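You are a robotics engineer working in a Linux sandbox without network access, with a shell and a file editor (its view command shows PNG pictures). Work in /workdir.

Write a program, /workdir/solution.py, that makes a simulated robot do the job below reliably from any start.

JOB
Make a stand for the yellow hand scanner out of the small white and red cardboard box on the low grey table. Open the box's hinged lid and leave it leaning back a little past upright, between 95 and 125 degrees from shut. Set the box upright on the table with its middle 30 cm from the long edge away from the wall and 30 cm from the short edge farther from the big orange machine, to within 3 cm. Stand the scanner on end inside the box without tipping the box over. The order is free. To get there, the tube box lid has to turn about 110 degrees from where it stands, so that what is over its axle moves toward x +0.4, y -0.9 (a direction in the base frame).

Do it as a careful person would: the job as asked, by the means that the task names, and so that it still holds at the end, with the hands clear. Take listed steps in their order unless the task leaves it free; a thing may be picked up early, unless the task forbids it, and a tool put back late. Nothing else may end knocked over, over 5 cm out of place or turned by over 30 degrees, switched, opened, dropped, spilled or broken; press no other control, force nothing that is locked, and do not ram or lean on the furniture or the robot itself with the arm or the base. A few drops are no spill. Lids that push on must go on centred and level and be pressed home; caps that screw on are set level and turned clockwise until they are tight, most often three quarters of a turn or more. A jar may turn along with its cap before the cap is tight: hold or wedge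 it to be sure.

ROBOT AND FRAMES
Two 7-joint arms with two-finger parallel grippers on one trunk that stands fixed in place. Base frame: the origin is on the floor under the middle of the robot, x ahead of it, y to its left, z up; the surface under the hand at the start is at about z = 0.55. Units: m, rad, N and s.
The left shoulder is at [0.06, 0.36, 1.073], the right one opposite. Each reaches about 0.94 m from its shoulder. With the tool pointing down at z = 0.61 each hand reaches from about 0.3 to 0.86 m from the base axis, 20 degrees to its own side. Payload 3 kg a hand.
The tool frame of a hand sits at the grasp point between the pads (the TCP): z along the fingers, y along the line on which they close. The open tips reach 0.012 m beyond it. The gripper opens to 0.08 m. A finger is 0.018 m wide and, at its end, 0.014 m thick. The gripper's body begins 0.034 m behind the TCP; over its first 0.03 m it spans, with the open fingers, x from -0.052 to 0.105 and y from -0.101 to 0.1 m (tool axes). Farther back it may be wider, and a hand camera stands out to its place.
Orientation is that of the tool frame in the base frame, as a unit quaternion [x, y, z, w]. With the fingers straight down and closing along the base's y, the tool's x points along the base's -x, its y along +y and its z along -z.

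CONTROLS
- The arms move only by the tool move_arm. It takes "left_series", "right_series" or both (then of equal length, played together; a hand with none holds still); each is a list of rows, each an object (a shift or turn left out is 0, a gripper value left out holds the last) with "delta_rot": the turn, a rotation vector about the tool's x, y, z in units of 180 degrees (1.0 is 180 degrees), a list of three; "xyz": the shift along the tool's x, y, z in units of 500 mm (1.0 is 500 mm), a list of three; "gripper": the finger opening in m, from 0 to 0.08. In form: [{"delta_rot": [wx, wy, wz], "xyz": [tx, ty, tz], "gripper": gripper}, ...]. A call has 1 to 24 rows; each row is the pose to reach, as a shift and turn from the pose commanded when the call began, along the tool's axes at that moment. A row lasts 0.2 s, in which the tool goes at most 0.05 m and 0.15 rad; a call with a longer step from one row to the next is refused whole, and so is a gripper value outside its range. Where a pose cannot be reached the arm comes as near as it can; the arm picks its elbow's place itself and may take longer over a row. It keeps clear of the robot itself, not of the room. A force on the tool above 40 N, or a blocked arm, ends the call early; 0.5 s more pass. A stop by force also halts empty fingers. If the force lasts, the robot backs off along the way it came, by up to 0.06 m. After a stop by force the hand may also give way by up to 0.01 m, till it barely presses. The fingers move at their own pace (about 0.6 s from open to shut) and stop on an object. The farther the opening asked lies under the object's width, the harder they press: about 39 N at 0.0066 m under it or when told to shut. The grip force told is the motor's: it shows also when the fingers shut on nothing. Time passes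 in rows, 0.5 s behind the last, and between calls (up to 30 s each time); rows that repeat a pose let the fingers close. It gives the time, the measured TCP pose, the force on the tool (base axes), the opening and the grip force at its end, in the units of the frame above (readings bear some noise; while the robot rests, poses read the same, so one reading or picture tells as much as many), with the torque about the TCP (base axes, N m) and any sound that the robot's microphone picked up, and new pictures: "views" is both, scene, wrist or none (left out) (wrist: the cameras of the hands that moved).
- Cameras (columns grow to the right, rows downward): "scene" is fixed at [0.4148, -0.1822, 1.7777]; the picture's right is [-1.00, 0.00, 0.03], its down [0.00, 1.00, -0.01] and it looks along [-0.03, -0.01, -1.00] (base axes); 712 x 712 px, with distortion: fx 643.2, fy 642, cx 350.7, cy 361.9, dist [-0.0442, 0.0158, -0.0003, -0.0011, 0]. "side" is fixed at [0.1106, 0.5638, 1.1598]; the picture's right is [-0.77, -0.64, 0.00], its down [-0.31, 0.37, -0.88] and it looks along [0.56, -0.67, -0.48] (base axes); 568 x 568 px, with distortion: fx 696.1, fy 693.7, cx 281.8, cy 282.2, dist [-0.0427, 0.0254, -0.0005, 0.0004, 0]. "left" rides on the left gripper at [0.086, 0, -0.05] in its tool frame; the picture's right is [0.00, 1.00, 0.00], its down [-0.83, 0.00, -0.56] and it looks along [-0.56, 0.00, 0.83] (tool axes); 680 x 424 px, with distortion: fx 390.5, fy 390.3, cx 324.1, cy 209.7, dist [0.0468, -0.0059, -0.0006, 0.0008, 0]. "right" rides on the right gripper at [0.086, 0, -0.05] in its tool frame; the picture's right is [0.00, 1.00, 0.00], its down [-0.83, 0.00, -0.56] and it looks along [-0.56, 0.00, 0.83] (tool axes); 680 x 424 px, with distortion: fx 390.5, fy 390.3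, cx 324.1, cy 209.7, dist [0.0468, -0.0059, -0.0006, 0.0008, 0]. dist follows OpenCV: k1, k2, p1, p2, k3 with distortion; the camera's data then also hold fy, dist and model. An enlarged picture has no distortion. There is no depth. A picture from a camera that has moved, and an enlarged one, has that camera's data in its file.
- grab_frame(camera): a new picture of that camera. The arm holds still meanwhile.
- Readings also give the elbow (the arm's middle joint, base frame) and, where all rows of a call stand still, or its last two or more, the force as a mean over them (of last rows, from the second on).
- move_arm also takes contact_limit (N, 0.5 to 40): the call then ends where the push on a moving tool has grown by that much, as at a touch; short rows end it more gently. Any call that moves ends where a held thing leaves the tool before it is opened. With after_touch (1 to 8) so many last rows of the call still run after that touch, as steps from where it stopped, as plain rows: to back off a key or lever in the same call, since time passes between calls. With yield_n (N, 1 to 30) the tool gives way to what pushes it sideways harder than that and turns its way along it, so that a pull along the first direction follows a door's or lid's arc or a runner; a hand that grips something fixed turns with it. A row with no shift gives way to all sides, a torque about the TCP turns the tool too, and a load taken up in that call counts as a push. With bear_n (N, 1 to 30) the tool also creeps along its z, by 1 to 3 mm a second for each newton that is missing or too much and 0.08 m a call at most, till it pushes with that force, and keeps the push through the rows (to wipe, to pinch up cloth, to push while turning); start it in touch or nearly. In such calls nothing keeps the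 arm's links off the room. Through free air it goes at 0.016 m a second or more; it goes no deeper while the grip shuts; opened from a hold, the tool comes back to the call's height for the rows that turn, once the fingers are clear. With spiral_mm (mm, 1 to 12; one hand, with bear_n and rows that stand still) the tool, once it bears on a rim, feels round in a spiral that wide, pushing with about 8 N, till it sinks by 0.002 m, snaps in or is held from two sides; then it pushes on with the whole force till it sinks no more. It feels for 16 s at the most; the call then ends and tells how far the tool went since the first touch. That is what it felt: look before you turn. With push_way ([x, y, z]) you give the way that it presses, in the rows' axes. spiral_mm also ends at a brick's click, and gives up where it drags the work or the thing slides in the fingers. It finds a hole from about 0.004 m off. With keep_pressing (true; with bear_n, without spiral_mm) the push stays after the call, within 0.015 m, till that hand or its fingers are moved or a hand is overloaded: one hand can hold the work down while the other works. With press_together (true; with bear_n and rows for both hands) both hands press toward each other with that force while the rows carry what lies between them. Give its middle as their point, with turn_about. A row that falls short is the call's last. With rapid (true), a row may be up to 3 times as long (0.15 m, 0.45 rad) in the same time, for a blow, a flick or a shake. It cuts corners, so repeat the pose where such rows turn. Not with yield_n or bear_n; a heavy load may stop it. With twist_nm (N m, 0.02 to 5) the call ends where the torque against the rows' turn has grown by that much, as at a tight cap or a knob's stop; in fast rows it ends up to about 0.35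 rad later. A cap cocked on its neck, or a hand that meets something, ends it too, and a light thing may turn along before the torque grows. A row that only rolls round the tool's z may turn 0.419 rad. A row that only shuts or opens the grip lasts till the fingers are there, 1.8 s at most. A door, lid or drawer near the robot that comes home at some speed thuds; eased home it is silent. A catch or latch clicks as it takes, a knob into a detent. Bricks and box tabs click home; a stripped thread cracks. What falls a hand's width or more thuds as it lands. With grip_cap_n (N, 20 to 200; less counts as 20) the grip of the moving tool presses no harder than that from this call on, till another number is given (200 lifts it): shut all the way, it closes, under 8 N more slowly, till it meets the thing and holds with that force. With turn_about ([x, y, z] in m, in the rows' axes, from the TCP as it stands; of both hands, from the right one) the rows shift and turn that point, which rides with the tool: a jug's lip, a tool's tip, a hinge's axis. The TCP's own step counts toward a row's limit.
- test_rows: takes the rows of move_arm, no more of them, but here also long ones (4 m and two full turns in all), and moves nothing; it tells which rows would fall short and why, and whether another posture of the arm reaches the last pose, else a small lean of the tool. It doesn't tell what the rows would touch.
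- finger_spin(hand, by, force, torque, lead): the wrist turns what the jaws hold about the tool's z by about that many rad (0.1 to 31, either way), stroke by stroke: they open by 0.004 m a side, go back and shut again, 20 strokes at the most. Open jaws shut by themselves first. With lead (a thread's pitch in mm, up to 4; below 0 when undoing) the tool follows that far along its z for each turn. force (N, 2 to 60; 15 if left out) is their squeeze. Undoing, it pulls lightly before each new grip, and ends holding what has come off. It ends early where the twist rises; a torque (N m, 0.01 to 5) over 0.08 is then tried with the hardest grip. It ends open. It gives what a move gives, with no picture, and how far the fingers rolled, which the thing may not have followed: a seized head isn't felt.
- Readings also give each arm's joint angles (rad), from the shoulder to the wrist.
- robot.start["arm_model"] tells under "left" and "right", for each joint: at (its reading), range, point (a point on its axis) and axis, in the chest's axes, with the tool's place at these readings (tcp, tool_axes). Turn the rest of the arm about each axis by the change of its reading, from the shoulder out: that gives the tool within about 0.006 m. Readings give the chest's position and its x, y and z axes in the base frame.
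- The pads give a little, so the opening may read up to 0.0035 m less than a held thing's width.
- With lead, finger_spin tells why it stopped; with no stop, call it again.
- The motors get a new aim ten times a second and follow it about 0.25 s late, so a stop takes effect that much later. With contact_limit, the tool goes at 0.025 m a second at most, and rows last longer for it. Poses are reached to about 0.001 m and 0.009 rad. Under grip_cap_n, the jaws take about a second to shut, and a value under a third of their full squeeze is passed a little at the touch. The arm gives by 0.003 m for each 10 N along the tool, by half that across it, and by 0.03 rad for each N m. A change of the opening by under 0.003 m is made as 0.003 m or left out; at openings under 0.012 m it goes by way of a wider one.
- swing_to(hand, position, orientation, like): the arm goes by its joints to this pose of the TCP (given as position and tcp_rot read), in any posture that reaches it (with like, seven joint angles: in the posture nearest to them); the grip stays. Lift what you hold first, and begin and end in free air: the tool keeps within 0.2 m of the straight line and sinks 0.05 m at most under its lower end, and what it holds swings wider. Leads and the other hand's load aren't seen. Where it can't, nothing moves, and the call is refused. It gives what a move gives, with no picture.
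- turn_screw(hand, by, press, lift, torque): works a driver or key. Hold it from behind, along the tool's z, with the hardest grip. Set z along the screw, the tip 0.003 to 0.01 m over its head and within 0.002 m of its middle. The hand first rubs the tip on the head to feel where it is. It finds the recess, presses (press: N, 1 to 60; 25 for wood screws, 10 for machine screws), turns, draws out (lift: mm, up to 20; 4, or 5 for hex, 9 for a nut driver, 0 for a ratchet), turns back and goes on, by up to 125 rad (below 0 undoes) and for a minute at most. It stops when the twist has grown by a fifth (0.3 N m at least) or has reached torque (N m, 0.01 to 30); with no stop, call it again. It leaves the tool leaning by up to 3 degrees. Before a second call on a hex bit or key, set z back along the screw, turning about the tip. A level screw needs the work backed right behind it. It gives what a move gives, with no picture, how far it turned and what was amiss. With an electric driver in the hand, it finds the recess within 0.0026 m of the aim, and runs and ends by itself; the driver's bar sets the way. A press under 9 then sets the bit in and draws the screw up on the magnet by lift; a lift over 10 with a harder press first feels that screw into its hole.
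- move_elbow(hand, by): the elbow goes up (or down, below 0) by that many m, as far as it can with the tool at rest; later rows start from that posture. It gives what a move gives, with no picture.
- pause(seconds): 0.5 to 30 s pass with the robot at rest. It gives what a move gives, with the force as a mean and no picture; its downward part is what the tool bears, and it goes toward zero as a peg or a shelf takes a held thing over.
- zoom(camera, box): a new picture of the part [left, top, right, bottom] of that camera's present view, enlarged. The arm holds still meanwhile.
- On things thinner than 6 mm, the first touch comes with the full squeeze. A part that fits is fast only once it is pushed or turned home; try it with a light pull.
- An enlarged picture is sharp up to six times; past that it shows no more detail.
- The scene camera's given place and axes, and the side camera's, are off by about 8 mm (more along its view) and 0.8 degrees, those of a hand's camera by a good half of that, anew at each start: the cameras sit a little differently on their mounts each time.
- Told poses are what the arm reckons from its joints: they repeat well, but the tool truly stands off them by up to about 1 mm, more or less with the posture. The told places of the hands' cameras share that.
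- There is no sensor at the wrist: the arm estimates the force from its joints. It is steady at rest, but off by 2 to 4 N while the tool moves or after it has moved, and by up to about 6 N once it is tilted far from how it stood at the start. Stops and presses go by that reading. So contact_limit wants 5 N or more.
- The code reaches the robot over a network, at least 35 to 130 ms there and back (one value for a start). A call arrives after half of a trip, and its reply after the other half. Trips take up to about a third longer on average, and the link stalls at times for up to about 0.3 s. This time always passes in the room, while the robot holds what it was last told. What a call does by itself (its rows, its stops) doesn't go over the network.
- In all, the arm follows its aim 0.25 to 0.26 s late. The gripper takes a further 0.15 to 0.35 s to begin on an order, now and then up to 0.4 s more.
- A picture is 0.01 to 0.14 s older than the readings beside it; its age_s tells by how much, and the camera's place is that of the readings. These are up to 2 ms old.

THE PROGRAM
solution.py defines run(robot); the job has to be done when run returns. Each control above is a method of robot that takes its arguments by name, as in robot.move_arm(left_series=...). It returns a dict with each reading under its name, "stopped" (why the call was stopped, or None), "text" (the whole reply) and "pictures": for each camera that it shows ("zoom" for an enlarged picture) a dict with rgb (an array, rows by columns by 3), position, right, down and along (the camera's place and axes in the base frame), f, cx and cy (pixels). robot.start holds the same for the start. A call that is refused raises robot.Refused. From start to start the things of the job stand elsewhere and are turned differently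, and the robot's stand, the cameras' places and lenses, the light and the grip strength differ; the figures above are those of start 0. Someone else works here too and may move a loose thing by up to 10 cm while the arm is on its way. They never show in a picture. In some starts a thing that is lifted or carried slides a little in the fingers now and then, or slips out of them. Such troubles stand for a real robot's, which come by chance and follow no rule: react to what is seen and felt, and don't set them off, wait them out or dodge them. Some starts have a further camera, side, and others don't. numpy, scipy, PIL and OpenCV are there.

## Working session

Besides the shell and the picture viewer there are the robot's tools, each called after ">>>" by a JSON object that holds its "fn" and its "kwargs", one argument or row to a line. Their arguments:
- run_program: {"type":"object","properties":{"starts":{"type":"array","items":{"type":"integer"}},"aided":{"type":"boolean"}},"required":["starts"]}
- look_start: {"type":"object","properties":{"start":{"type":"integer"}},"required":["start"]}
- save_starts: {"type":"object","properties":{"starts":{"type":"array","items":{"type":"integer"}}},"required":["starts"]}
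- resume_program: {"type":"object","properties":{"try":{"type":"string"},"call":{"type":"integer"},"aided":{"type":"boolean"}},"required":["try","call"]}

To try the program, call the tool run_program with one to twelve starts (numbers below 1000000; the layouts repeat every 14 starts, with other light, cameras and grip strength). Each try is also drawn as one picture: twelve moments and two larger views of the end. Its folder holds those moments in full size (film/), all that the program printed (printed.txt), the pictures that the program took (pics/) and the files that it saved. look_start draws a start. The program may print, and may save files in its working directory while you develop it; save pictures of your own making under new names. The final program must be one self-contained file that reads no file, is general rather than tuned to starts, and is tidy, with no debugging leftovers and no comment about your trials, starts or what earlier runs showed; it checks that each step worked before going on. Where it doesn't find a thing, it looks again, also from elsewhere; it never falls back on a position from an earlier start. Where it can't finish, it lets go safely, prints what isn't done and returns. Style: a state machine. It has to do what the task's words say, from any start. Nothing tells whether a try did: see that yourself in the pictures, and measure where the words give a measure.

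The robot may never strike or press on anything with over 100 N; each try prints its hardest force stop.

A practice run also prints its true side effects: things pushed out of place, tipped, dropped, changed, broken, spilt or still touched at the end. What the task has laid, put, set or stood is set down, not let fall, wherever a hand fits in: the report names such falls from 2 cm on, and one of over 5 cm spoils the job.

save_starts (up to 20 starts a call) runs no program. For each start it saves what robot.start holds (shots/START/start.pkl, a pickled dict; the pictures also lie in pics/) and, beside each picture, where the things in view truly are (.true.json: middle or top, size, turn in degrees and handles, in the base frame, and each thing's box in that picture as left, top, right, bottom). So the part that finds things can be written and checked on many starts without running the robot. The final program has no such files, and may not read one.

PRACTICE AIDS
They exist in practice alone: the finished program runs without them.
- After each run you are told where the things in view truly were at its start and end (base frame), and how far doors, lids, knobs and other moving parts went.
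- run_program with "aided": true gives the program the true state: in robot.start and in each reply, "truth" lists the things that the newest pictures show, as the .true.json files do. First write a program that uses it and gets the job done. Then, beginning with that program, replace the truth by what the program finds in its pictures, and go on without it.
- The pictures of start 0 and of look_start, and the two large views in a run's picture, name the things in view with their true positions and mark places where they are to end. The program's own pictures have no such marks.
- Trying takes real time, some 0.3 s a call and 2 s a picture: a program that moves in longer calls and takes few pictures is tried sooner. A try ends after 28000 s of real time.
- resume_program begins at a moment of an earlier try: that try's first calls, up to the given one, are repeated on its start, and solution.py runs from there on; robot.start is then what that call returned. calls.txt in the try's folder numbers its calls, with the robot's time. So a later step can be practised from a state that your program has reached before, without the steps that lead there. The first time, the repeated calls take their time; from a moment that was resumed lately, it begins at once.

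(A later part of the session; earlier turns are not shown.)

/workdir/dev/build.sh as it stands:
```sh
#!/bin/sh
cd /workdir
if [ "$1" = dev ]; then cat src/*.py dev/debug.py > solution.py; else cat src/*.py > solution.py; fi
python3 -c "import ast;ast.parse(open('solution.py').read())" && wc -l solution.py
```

```bash
cd /workdir; for s in 114 19; do echo == $s; grep -E "choose|pick_scanner|stand_scanner|check_grasp|STOPPED|recover|held|view_scanner" runs/038_start$s/trace.txt | cut -c1-260; done
```

```text
== 114
  [3 t=5.7] choose -> State.INSPECT Plan(0.48,right,q=[0.23 0.73 0.15 1.75 0.51 1.15 0.65],['0.698', 'False']) (0.2s)
  [18 t=39.5] view_scanner -> None Pose([0.6107 0.1761 0.568 ],x=[ 0.987 -0.158  0.   ],z=[0. 0. 1.]) TRUE box [0.504, -0.033, 0.597] f=-35 tilt 0 lid -0.0 sc [0.61, 0.177, 0.568] yaw -9.0 tilt 0 (2.5s)
  [22 t=43.4] choose -> State.OPEN_LID Plan(0.09,right,q=[0.18 0.74 0.19 1.73 0.47 1.16 0.66],['0.698', 'False']) (0.0s)
  [36 t=69.8] view_scanner -> None Pose([0.6109 0.1761 0.568 ],x=[ 0.988 -0.155  0.   ],z=[0. 0. 1.]) TRUE box [0.493, -0.027, 0.597] f=-35 tilt 0 lid 110.3 sc [0.61, 0.177, 0.568] yaw -9.0 tilt 0 (3.4s)
  [44 t=80.7] choose -> State.MOVE_BOX Plan(1.87,right,q=[ 0.08  0.56  0.46  2.13 -0.48  0.54 -3.2 ],['[ 0.65 -0.05  0.55]', '-0.992', '((0.05275, 0), 1.5707963267948966)', '0.010']) (7.4s)
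  [64 t=124.0] view_scanner -> None Pose([0.6107 0.1758 0.568 ],x=[ 0.987 -0.158  0.   ],z=[0. 0. 1.]) TRUE box [0.65, -0.05, 0.597] f=-92 tilt 0 lid 110.5 sc [0.61, 0.177, 0.568] yaw -9.0 tilt 0 (7.8s)
  [70 t=130.0] choose -> State.PICK_SCANNER Plan(1.53,right,q=[ 1.41  0.95 -0.58  1.64 -0.14  0.45 -1.77],['Pose([-0.055  0.    -0.001],x=[0.848 0.    0.53 ],z=[ 0.53  0.   -0.85])']) (2.4s)
       find_grasp held 0.98 dp [ 0.3 -0.  -1.3] tilt 32.0>31.7 true dp [-0.1  0.8 -1.1] true tilt 0
  [78 t=144.8] check_grasp -> 0.000 grasp p=[-0.055  0.    -0.001] tilt=32.0 w=0.0359  TRUE box [0.65, -0.05, 0.597] f=-92 tilt 0 lid 110.5 sc [0.611, 0.176, 0.607] yaw -9.0 tilt 0 (1.3s)
  [78 t=144.8] pick_scanner -> State.STAND_SCANNER  (11.8s)
       find_grasp held 0.98 dp [ 0.5  0.  -1. ] tilt 32.0>32.2 true dp [-0.2  0.  -0. ] true tilt 8
  [80 t=151.9] check_grasp -> 0.000 grasp p=[-0.055  0.    -0.001] tilt=32.0 w=0.0359  TRUE box [0.65, -0.05, 0.597] f=-92 tilt 0 lid 110.5 sc [0.605, 0.116, 0.618] yaw -19.0 tilt 8 (1.8s)
       find_grasp held 0.99 dp [ 0.3  0.  -1.8] tilt 32.0>31.5 true dp [-0.8  0.3 -0.8] true tilt 17
  [82 t=153.7] check_grasp -> 0.000 grasp p=[-0.055  0.    -0.001] tilt=32.0 w=0.0359  TRUE box [0.65, -0.05, 0.597] f=-92 tilt 0 lid 110.5 sc [0.556, 0.108, 0.63] yaw -25.0 tilt 17 (1.9s)
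       find_grasp held 0.98 dp [ 0.2 -0.  -2. ] tilt 32.0>32.2 true dp [ 0.1  0.8 -0.6] true tilt 29
  [84 t=155.7] check_grasp -> 0.000 grasp p=[-0.055  0.    -0.001] tilt=32.0 w=0.0359  TRUE box [0.65, -0.05, 0.597] f=-92 tilt 0 lid 110.5 sc [0.51, 0.105, 0.641] yaw -29.0 tilt 29 (1.4s)
       find_grasp held 0.98 dp [-0.   0.  -1.7] tilt 32.0>33.0 true dp [-0.7 -0.3 -0.2] true tilt 38
  [86 t=157.6] check_grasp -> 0.000 grasp p=[-0.055  0.    -0.001] tilt=32.0 w=0.0359  TRUE box [0.65, -0.05, 0.597] f=-92 tilt 0 lid 110.5 sc [0.484, 0.064, 0.649] yaw -37.0 tilt 38 (1.3s)
       find_grasp held 0.98 dp [ 1.5 -0.  -2. ] tilt 32.0>32.5 true dp [1.  0.  0.3] true tilt 46
  [88 t=159.5] check_grasp -> 0.000 grasp p=[-0.055  0.    -0.001] tilt=32.0 w=0.0359  TRUE box [0.65, -0.05, 0.597] f=-92 tilt 0 lid 110.5 sc [0.488, 0.012, 0.655] yaw -43.0 tilt 46 (1.8s)
       find_grasp held 0.98 dp [ 0.5 -0.  -2.5] tilt 32.0>32.2 true dp [-0.2  0.  -0.3] true tilt 53
  [90 t=161.5] check_grasp -> 0.000 grasp p=[-0.055  0.    -0.001] tilt=32.0 w=0.0359  TRUE box [0.65, -0.05, 0.597] f=-92 tilt 0 lid 110.5 sc [0.481, -0.069, 0.659] yaw -57.0 tilt 53 (1.8s)
       find_grasp held 0.98 dp [ 0.7  0.  -1.5] tilt 32.0>32.5 true dp [0.4 0.2 0.4] true tilt 58
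  [92 t=163.5] check_grasp -> 0.000 grasp p=[-0.055  0.    -0.001] tilt=32.0 w=0.0359  TRUE box [0.65, -0.05, 0.597] f=-92 tilt 0 lid 110.5 sc [0.534, -0.128, 0.663] yaw -73.0 tilt 58 (1.4s)
       find_grasp held 0.97 dp [ 0.5  0.  -1.2] tilt 32.0>32.5 true dp [-0.3  0.2  0. ] true tilt 65
  [94 t=165.4] check_grasp -> 0.000 grasp p=[-0.055  0.    -0.001] tilt=32.0 w=0.0359  TRUE box [0.65, -0.05, 0.597] f=-92 tilt 0 lid 110.5 sc [0.572, -0.161, 0.668] yaw -85.0 tilt 65 (1.4s)
       find_grasp held 0.97 dp [-0.   0.  -2.2] tilt 32.0>32.8 true dp [-0.2  0.2 -0.9] true tilt 74
  [96 t=167.3] check_grasp -> 0.000 grasp p=[-0.055  0.    -0.001] tilt=32.0 w=0.0359  TRUE box [0.65, -0.05, 0.597] f=-92 tilt 0 lid 110.5 sc [0.599, -0.186, 0.671] yaw -100.0 tilt 74 (1.5s)
       find_grasp held 0.96 dp [ 0.3 -0.  -2. ] tilt 32.0>32.0 true dp [-0.1  0.2 -1.2] true tilt 90
  [98 t=169.2] check_grasp -> 0.000 grasp p=[-0.055  0.    -0.001] tilt=32.0 w=0.0359  TRUE box [0.65, -0.05, 0.597] f=-92 tilt 0 lid 110.5 sc [0.648, -0.148, 0.748] yaw 47.0 tilt 90 (1.4s)
       find_grasp held 0.96 dp [-0.   0.  -2.5] tilt 32.0>33.0 true dp [-0.6  0.5 -0.5] true tilt 90
  [102 t=172.3] check_grasp -> 0.000 grasp p=[-0.055  0.    -0.001] tilt=32.0 w=0.0359  TRUE box [0.65, -0.05, 0.597] f=-92 tilt 0 lid 110.5 sc [0.651, -0.054, 0.748] yaw 56.0 tilt 90 (1.5s)
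     call 104 move_arm STOPPED stopped in row 13 (right hand): the force on the tool changed by as much as was asked; the commanded pose now lies on the row's line, as far along as the tool got
  [106 t=184.7] stand_scanner -> State.INSPECT  (54.7s)
  [114 t=194.2] view_scanner -> None Pose([ 0.6514 -0.0522  0.63  ],x=[-0. -0. -1.],z=[-0.01 -1.    0.  ]) TRUE box [0.65, -0.05, 0.597] f=-92 tilt 0 lid 110.6 sc [0.651, -0.053, 0.632] yaw -93.0 tilt 90 (8.0s)
  [118 t=198.2] choose -> State.CLEAR_HANDS Plan(1.53,right,q=[ 1.41  0.95 -0.58  1.64 -0.14  0.45 -1.77],['Pose([-0.055  0.    -0.001],x=[0.848 0.    0.53 ],z=[ 0.53  0.   -0.85])']) (0.0s)
== 19
  [3 t=5.6] choose -> State.INSPECT Plan(1.00,right,q=[-0.23  0.43  0.32  2.38 -1.95  0.05 -1.41],['0.384', 'False']) (0.4s)
  [18 t=29.6] view_scanner -> None Pose([0.475  0.1228 0.568 ],x=[0.288 0.958 0.   ],z=[0. 0. 1.]) TRUE box [0.579, -0.216, 0.597] f=-165 tilt 0 lid -0.0 sc [0.475, 0.123, 0.568] yaw 73.0 tilt 0 (2.1s)
  [22 t=34.4] choose -> State.OPEN_LID Plan(0.91,right,q=[-0.32  0.42  0.38  2.41 -2.07  0.05 -1.35],['0.384', 'False']) (0.3s)
  [40 t=67.0] view_scanner -> None Pose([0.4747 0.1242 0.568 ],x=[0.285 0.958 0.   ],z=[0. 0. 1.]) TRUE box [0.598, -0.21, 0.597] f=-164 tilt 0 lid 104.6 sc [0.475, 0.123, 0.568] yaw 73.0 tilt 0 (5.2s)
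  [46 t=72.7] choose -> State.MOVE_BOX Plan(1.33,right,q=[ 0.34  0.39 -0.06  2.36  0.06  0.39 -1.63],['[ 0.6507 -0.0995  0.55  ]', '1.186', '((0.05275, 0), 1.5707963267948966)', '0.010']) (8.3s)
  [64 t=113.2] view_scanner -> None Pose([0.4755 0.1236 0.568 ],x=[0.285 0.959 0.   ],z=[0. 0. 1.]) TRUE box [0.649, -0.099, 0.597] f=-96 tilt 0 lid 104.7 sc [0.475, 0.123, 0.568] yaw 73.0 tilt 0 (6.2s)
  [68 t=116.4] choose -> State.PICK_SCANNER Plan(0.93,right,q=[ 1.36  0.57 -0.5   2.18  1.85  0.43  1.1 ],['Pose([-0.055  0.    -0.001],x=[0.848 0.    0.53 ],z=[ 0.53  0.   -0.85])']) (1.8s)
       find_grasp held 0.98 dp [ 0.7 -0.  -1. ] tilt 32.0>32.0 true dp [-0.3 -0.8 -0.2] true tilt 0
  [78 t=132.2] check_grasp -> 0.000 grasp p=[-0.055  0.    -0.001] tilt=32.0 w=0.0359  TRUE box [0.649, -0.099, 0.597] f=-96 tilt 0 lid 104.7 sc [0.476, 0.123, 0.608] yaw 73.0 tilt 0 (1.3s)
  [78 t=132.2] pick_scanner -> State.STAND_SCANNER  (12.4s)
     call 79 swing_to STOPPED stopped (right hand): the held thing left the tool; the commanded pose is now the measured one
  [79] stand_scanner raised the hand was stopped with the scanner
  [82 t=145.1] recover -> State.INSPECT  (3.3s)
  [85 t=148.6] view_scanner -> None Pose([0.4902 0.043  0.568 ],x=[0.314 0.95  0.   ],z=[0. 0. 1.]) TRUE box [0.649, -0.099, 0.597] f=-96 tilt 0 lid 104.7 sc [0.489, 0.043, 0.568] yaw 71.0 tilt 0 (3.5s)
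  [89 t=151.7] choose -> State.PICK_SCANNER Plan(0.92,right,q=[-0.17  0.62  0.79  2.25  2.3   0.19  0.02],['Pose([-0.055  0.    -0.001],x=[0.707 0.    0.707],z=[ 0.71  0.   -0.71])']) (1.9s)
       find_grasp held 0.98 dp [ 1.8 -0.  -0.8] tilt 45.0>44.2 true dp [ 0.2 -0.2  0.3] true tilt 0
  [99 t=168.5] check_grasp -> 0.000 grasp p=[-0.055  0.    -0.001] tilt=45.0 w=0.0359  TRUE box [0.649, -0.099, 0.597] f=-96 tilt 0 lid 104.7 sc [0.49, 0.043, 0.608] yaw 71.0 tilt 0 (1.2s)
  [99 t=168.5] pick_scanner -> State.STAND_SCANNER  (13.4s)
       find_grasp held 0.98 dp [ 2.3  0.  -1. ] tilt 45.0>44.8 true dp [ 0.1 -0.1  0.4] true tilt 16
  [101 t=173.7] check_grasp -> 0.000 grasp p=[-0.055  0.    -0.001] tilt=45.0 w=0.0359  TRUE box [0.649, -0.099, 0.597] f=-96 tilt 0 lid 104.7 sc [0.465, 0.024, 0.619] yaw 91.0 tilt 16 (1.2s)
       find_grasp held 0.97 dp [ 1.5 -0.  -0.5] tilt 45.0>44.5 true dp [0.6 0.5 0.2] true tilt 35
  [103 t=175.5] check_grasp -> 0.000 grasp p=[-0.055  0.    -0.001] tilt=45.0 w=0.0359  TRUE box [0.649, -0.099, 0.597] f=-96 tilt 0 lid 104.7 sc [0.493, -0.037, 0.627] yaw 108.0 tilt 35 (1.6s)
       find_grasp held 0.97 dp [ 2.   0.  -1.5] tilt 45.0>44.5 true dp [0.4 0.7 0.6] true tilt 54
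  [105 t=177.3] check_grasp -> 0.000 grasp p=[-0.055  0.    -0.001] tilt=45.0 w=0.0359  TRUE box [0.649, -0.099, 0.597] f=-96 tilt 0 lid 104.7 sc [0.49, -0.076, 0.641] yaw 127.0 tilt 54 (1.2s)
       find_grasp held 0.97 dp [ 2.  -0.  -2.4] tilt 45.0>45.2 true dp [ 0.5  0.1 -0. ] true tilt 71
  [107 t=179.2] check_grasp -> 0.000 grasp p=[-0.055  0.    -0.001] tilt=45.0 w=0.0359  TRUE box [0.649, -0.099, 0.597] f=-96 tilt 0 lid 104.7 sc [0.506, -0.126, 0.658] yaw 144.0 tilt 71 (1.4s)
       find_grasp held 0.96 dp [ 1.3 -0.  -1.7] tilt 45.0>45.0 true dp [-0.  -0.2  0.4] true tilt 81
  [109 t=181.2] check_grasp -> 0.000 grasp p=[-0.055  0.    -0.001] tilt=45.0 w=0.0359  TRUE box [0.649, -0.099, 0.597] f=-96 tilt 0 lid 104.7 sc [0.572, -0.228, 0.673] yaw 163.0 tilt 81 (1.3s)
       find_grasp held 0.96 dp [ 1.4 -0.  -2.5] tilt 45.0>45.1 true dp [-0.3 -0.5  0.3] true tilt 90
  [111 t=183.2] check_grasp -> 0.000 grasp p=[-0.055  0.    -0.001] tilt=45.0 w=0.0359  TRUE box [0.649, -0.099, 0.597] f=-96 tilt 0 lid 104.7 sc [0.638, -0.197, 0.748] yaw 152.0 tilt 90 (1.4s)
       find_grasp held 0.97 dp [ 2. -0. -3.] tilt 45.0>45.2 true dp [ 0.5 -0.7  0.2] true tilt 90
  [115 t=185.9] check_grasp -> 0.000 grasp p=[-0.055  0.    -0.001] tilt=45.0 w=0.0359  TRUE box [0.649, -0.099, 0.597] f=-96 tilt 0 lid 104.7 sc [0.648, -0.103, 0.747] yaw 99.0 tilt 90 (1.3s)
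     call 117 move_arm STOPPED stopped in row 13 (right hand): the force on the tool changed by as much as was asked; the commanded pose now lies on the row's line, as far along as the tool got
  [119 t=197.2] stand_scanner -> State.INSPECT  (37.5s)
  [127 t=205.9] view_scanner -> None Pose([ 0.6477 -0.1015  0.63  ],x=[-0. -0. -1.],z=[-0.04 -1.    0.  ]) TRUE box [0.649, -0.099, 0.597] f=-96 tilt 0 lid 104.7 sc [0.648, -0.102, 0.632] yaw -96.0 tilt 90 (9.6s)
  [131 t=209.7] choose -> State.CLEAR_HANDS Plan(0.92,right,q=[-0.17  0.62  0.79  2.25  2.3   0.19  0.02],['Pose([-0.055  0.    -0.001],x=[0.707 0.    0.707],z=[ 0.71  0.   -0.71])']) (0.0s)
```

View /workdir/runs/038_start114/film.png

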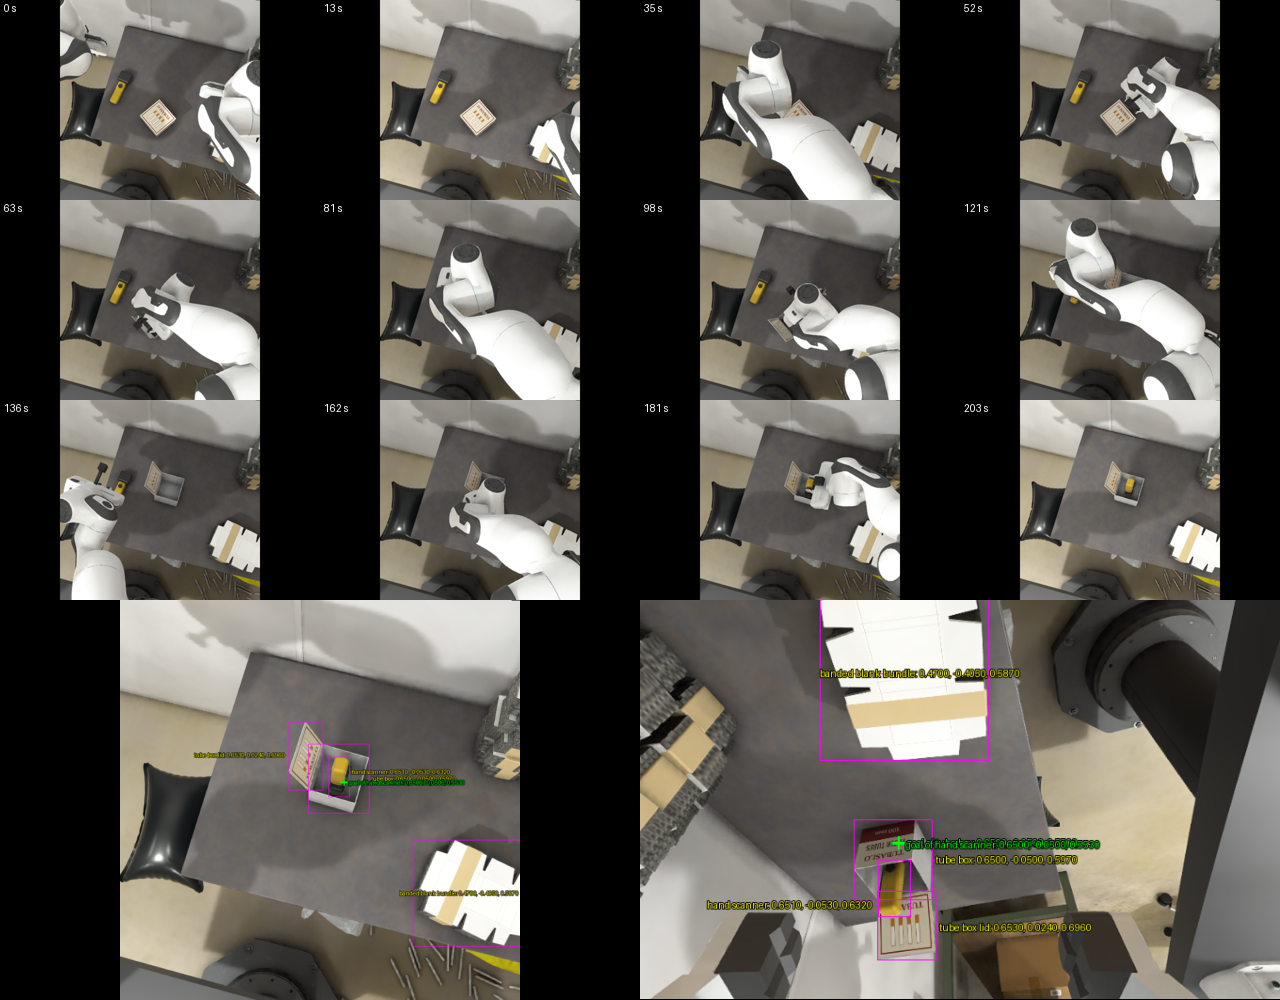

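```bash
cd /workdir; sh dev/build.sh; awk 'length>100' solution.py; python3 -m pyflakes solution.py 2>&1 | head; diff dev/final_v5.py solution.py
```

```text
1778 solution.py
python3.13: No module named pyflakes
899a900,912
> def ways_round(chain, start, end, load, box):
>     """Two rough ways that take the load low round the box, one on either side of it."""
>     direct = np.linspace(start, end, 7)
>     middles = chain.balls(direct, load)[:, -len(load):, :3].mean(1) - box.foot.p
>     first, last = azimuth(middles[[0, -1]].T)
>     for sweep in (last - first) % (2 * np.pi) - np.array([0, 2 * np.pi]):
>         shifts = 0.18 * heading(first + np.linspace(0, sweep, 7)) + 0.1 * UP - middles
>         way = direct.copy()
>         for k, _ in product(range(1, 6), range(4)):
>             way[k] = chain.step(way[k:k + 1], chain.pose(direct[k]).shifted(shifts[k]))[0]
>         yield way
> 
> 
935,936c948,950
<     guesses = [between(way, steps + 1)[1:-1].ravel()
<                for way in (direct, *islice(clear_ways(chain, start, end, obstacles, load), 2))]
---
>     rough = (direct, *ways_round(chain, start, end, load, box),
>              *islice(clear_ways(chain, start, end, obstacles, load), 1))
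>     guesses = [between(way, steps + 1)[1:-1].ravel() for way in rough]
1183,1184c1197
< MOST_SETBACKS = 15
< MOST_STEPS = 150
---
> MOST_STEPS, MOST_SETBACKS, MOST_VAIN_SURVEYS = 150, 15, 3
1201a1215
>         self.vain_surveys = 0
1214c1228,1229
<             if steps > MOST_STEPS or setbacks > MOST_SETBACKS:
---
>             if (steps > MOST_STEPS or setbacks > MOST_SETBACKS
>                     or self.vain_surveys >= MOST_VAIN_SURVEYS):
1236c1251
<         if self.box is None or self.scanner is None:
---
>         if self.box is None:
1238c1253,1254
<         stands = holds(self.box, self.scanner) and abs(self.scanner.R[2, 0]) > np.cos(12 * DEG)
---
>         stands = (self.scanner is not None and holds(self.box, self.scanner)
>                   and abs(self.scanner.R[2, 0]) > np.cos(12 * DEG))
1528c1544
<         """The carry that leaves the box facing the side from which a hand can bring the scanner."""
---
>         """The carry that leaves the box facing the side from which the scanner comes best."""
1532c1548,1549
<             then = self.plan_pick_to_stand([helper], Box(*self.goal[:2], facing, LID_GOAL)).cost
---
>             then = (self.plan_pick_to_stand([helper], Box(*self.goal[:2], facing, LID_GOAL)).cost
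>                     + 2.5 * np.linalg.norm(self.goal + 0.1 * heading(facing) - self.scanner.p))
1585a1603
>         self.vain_surveys += 1
```

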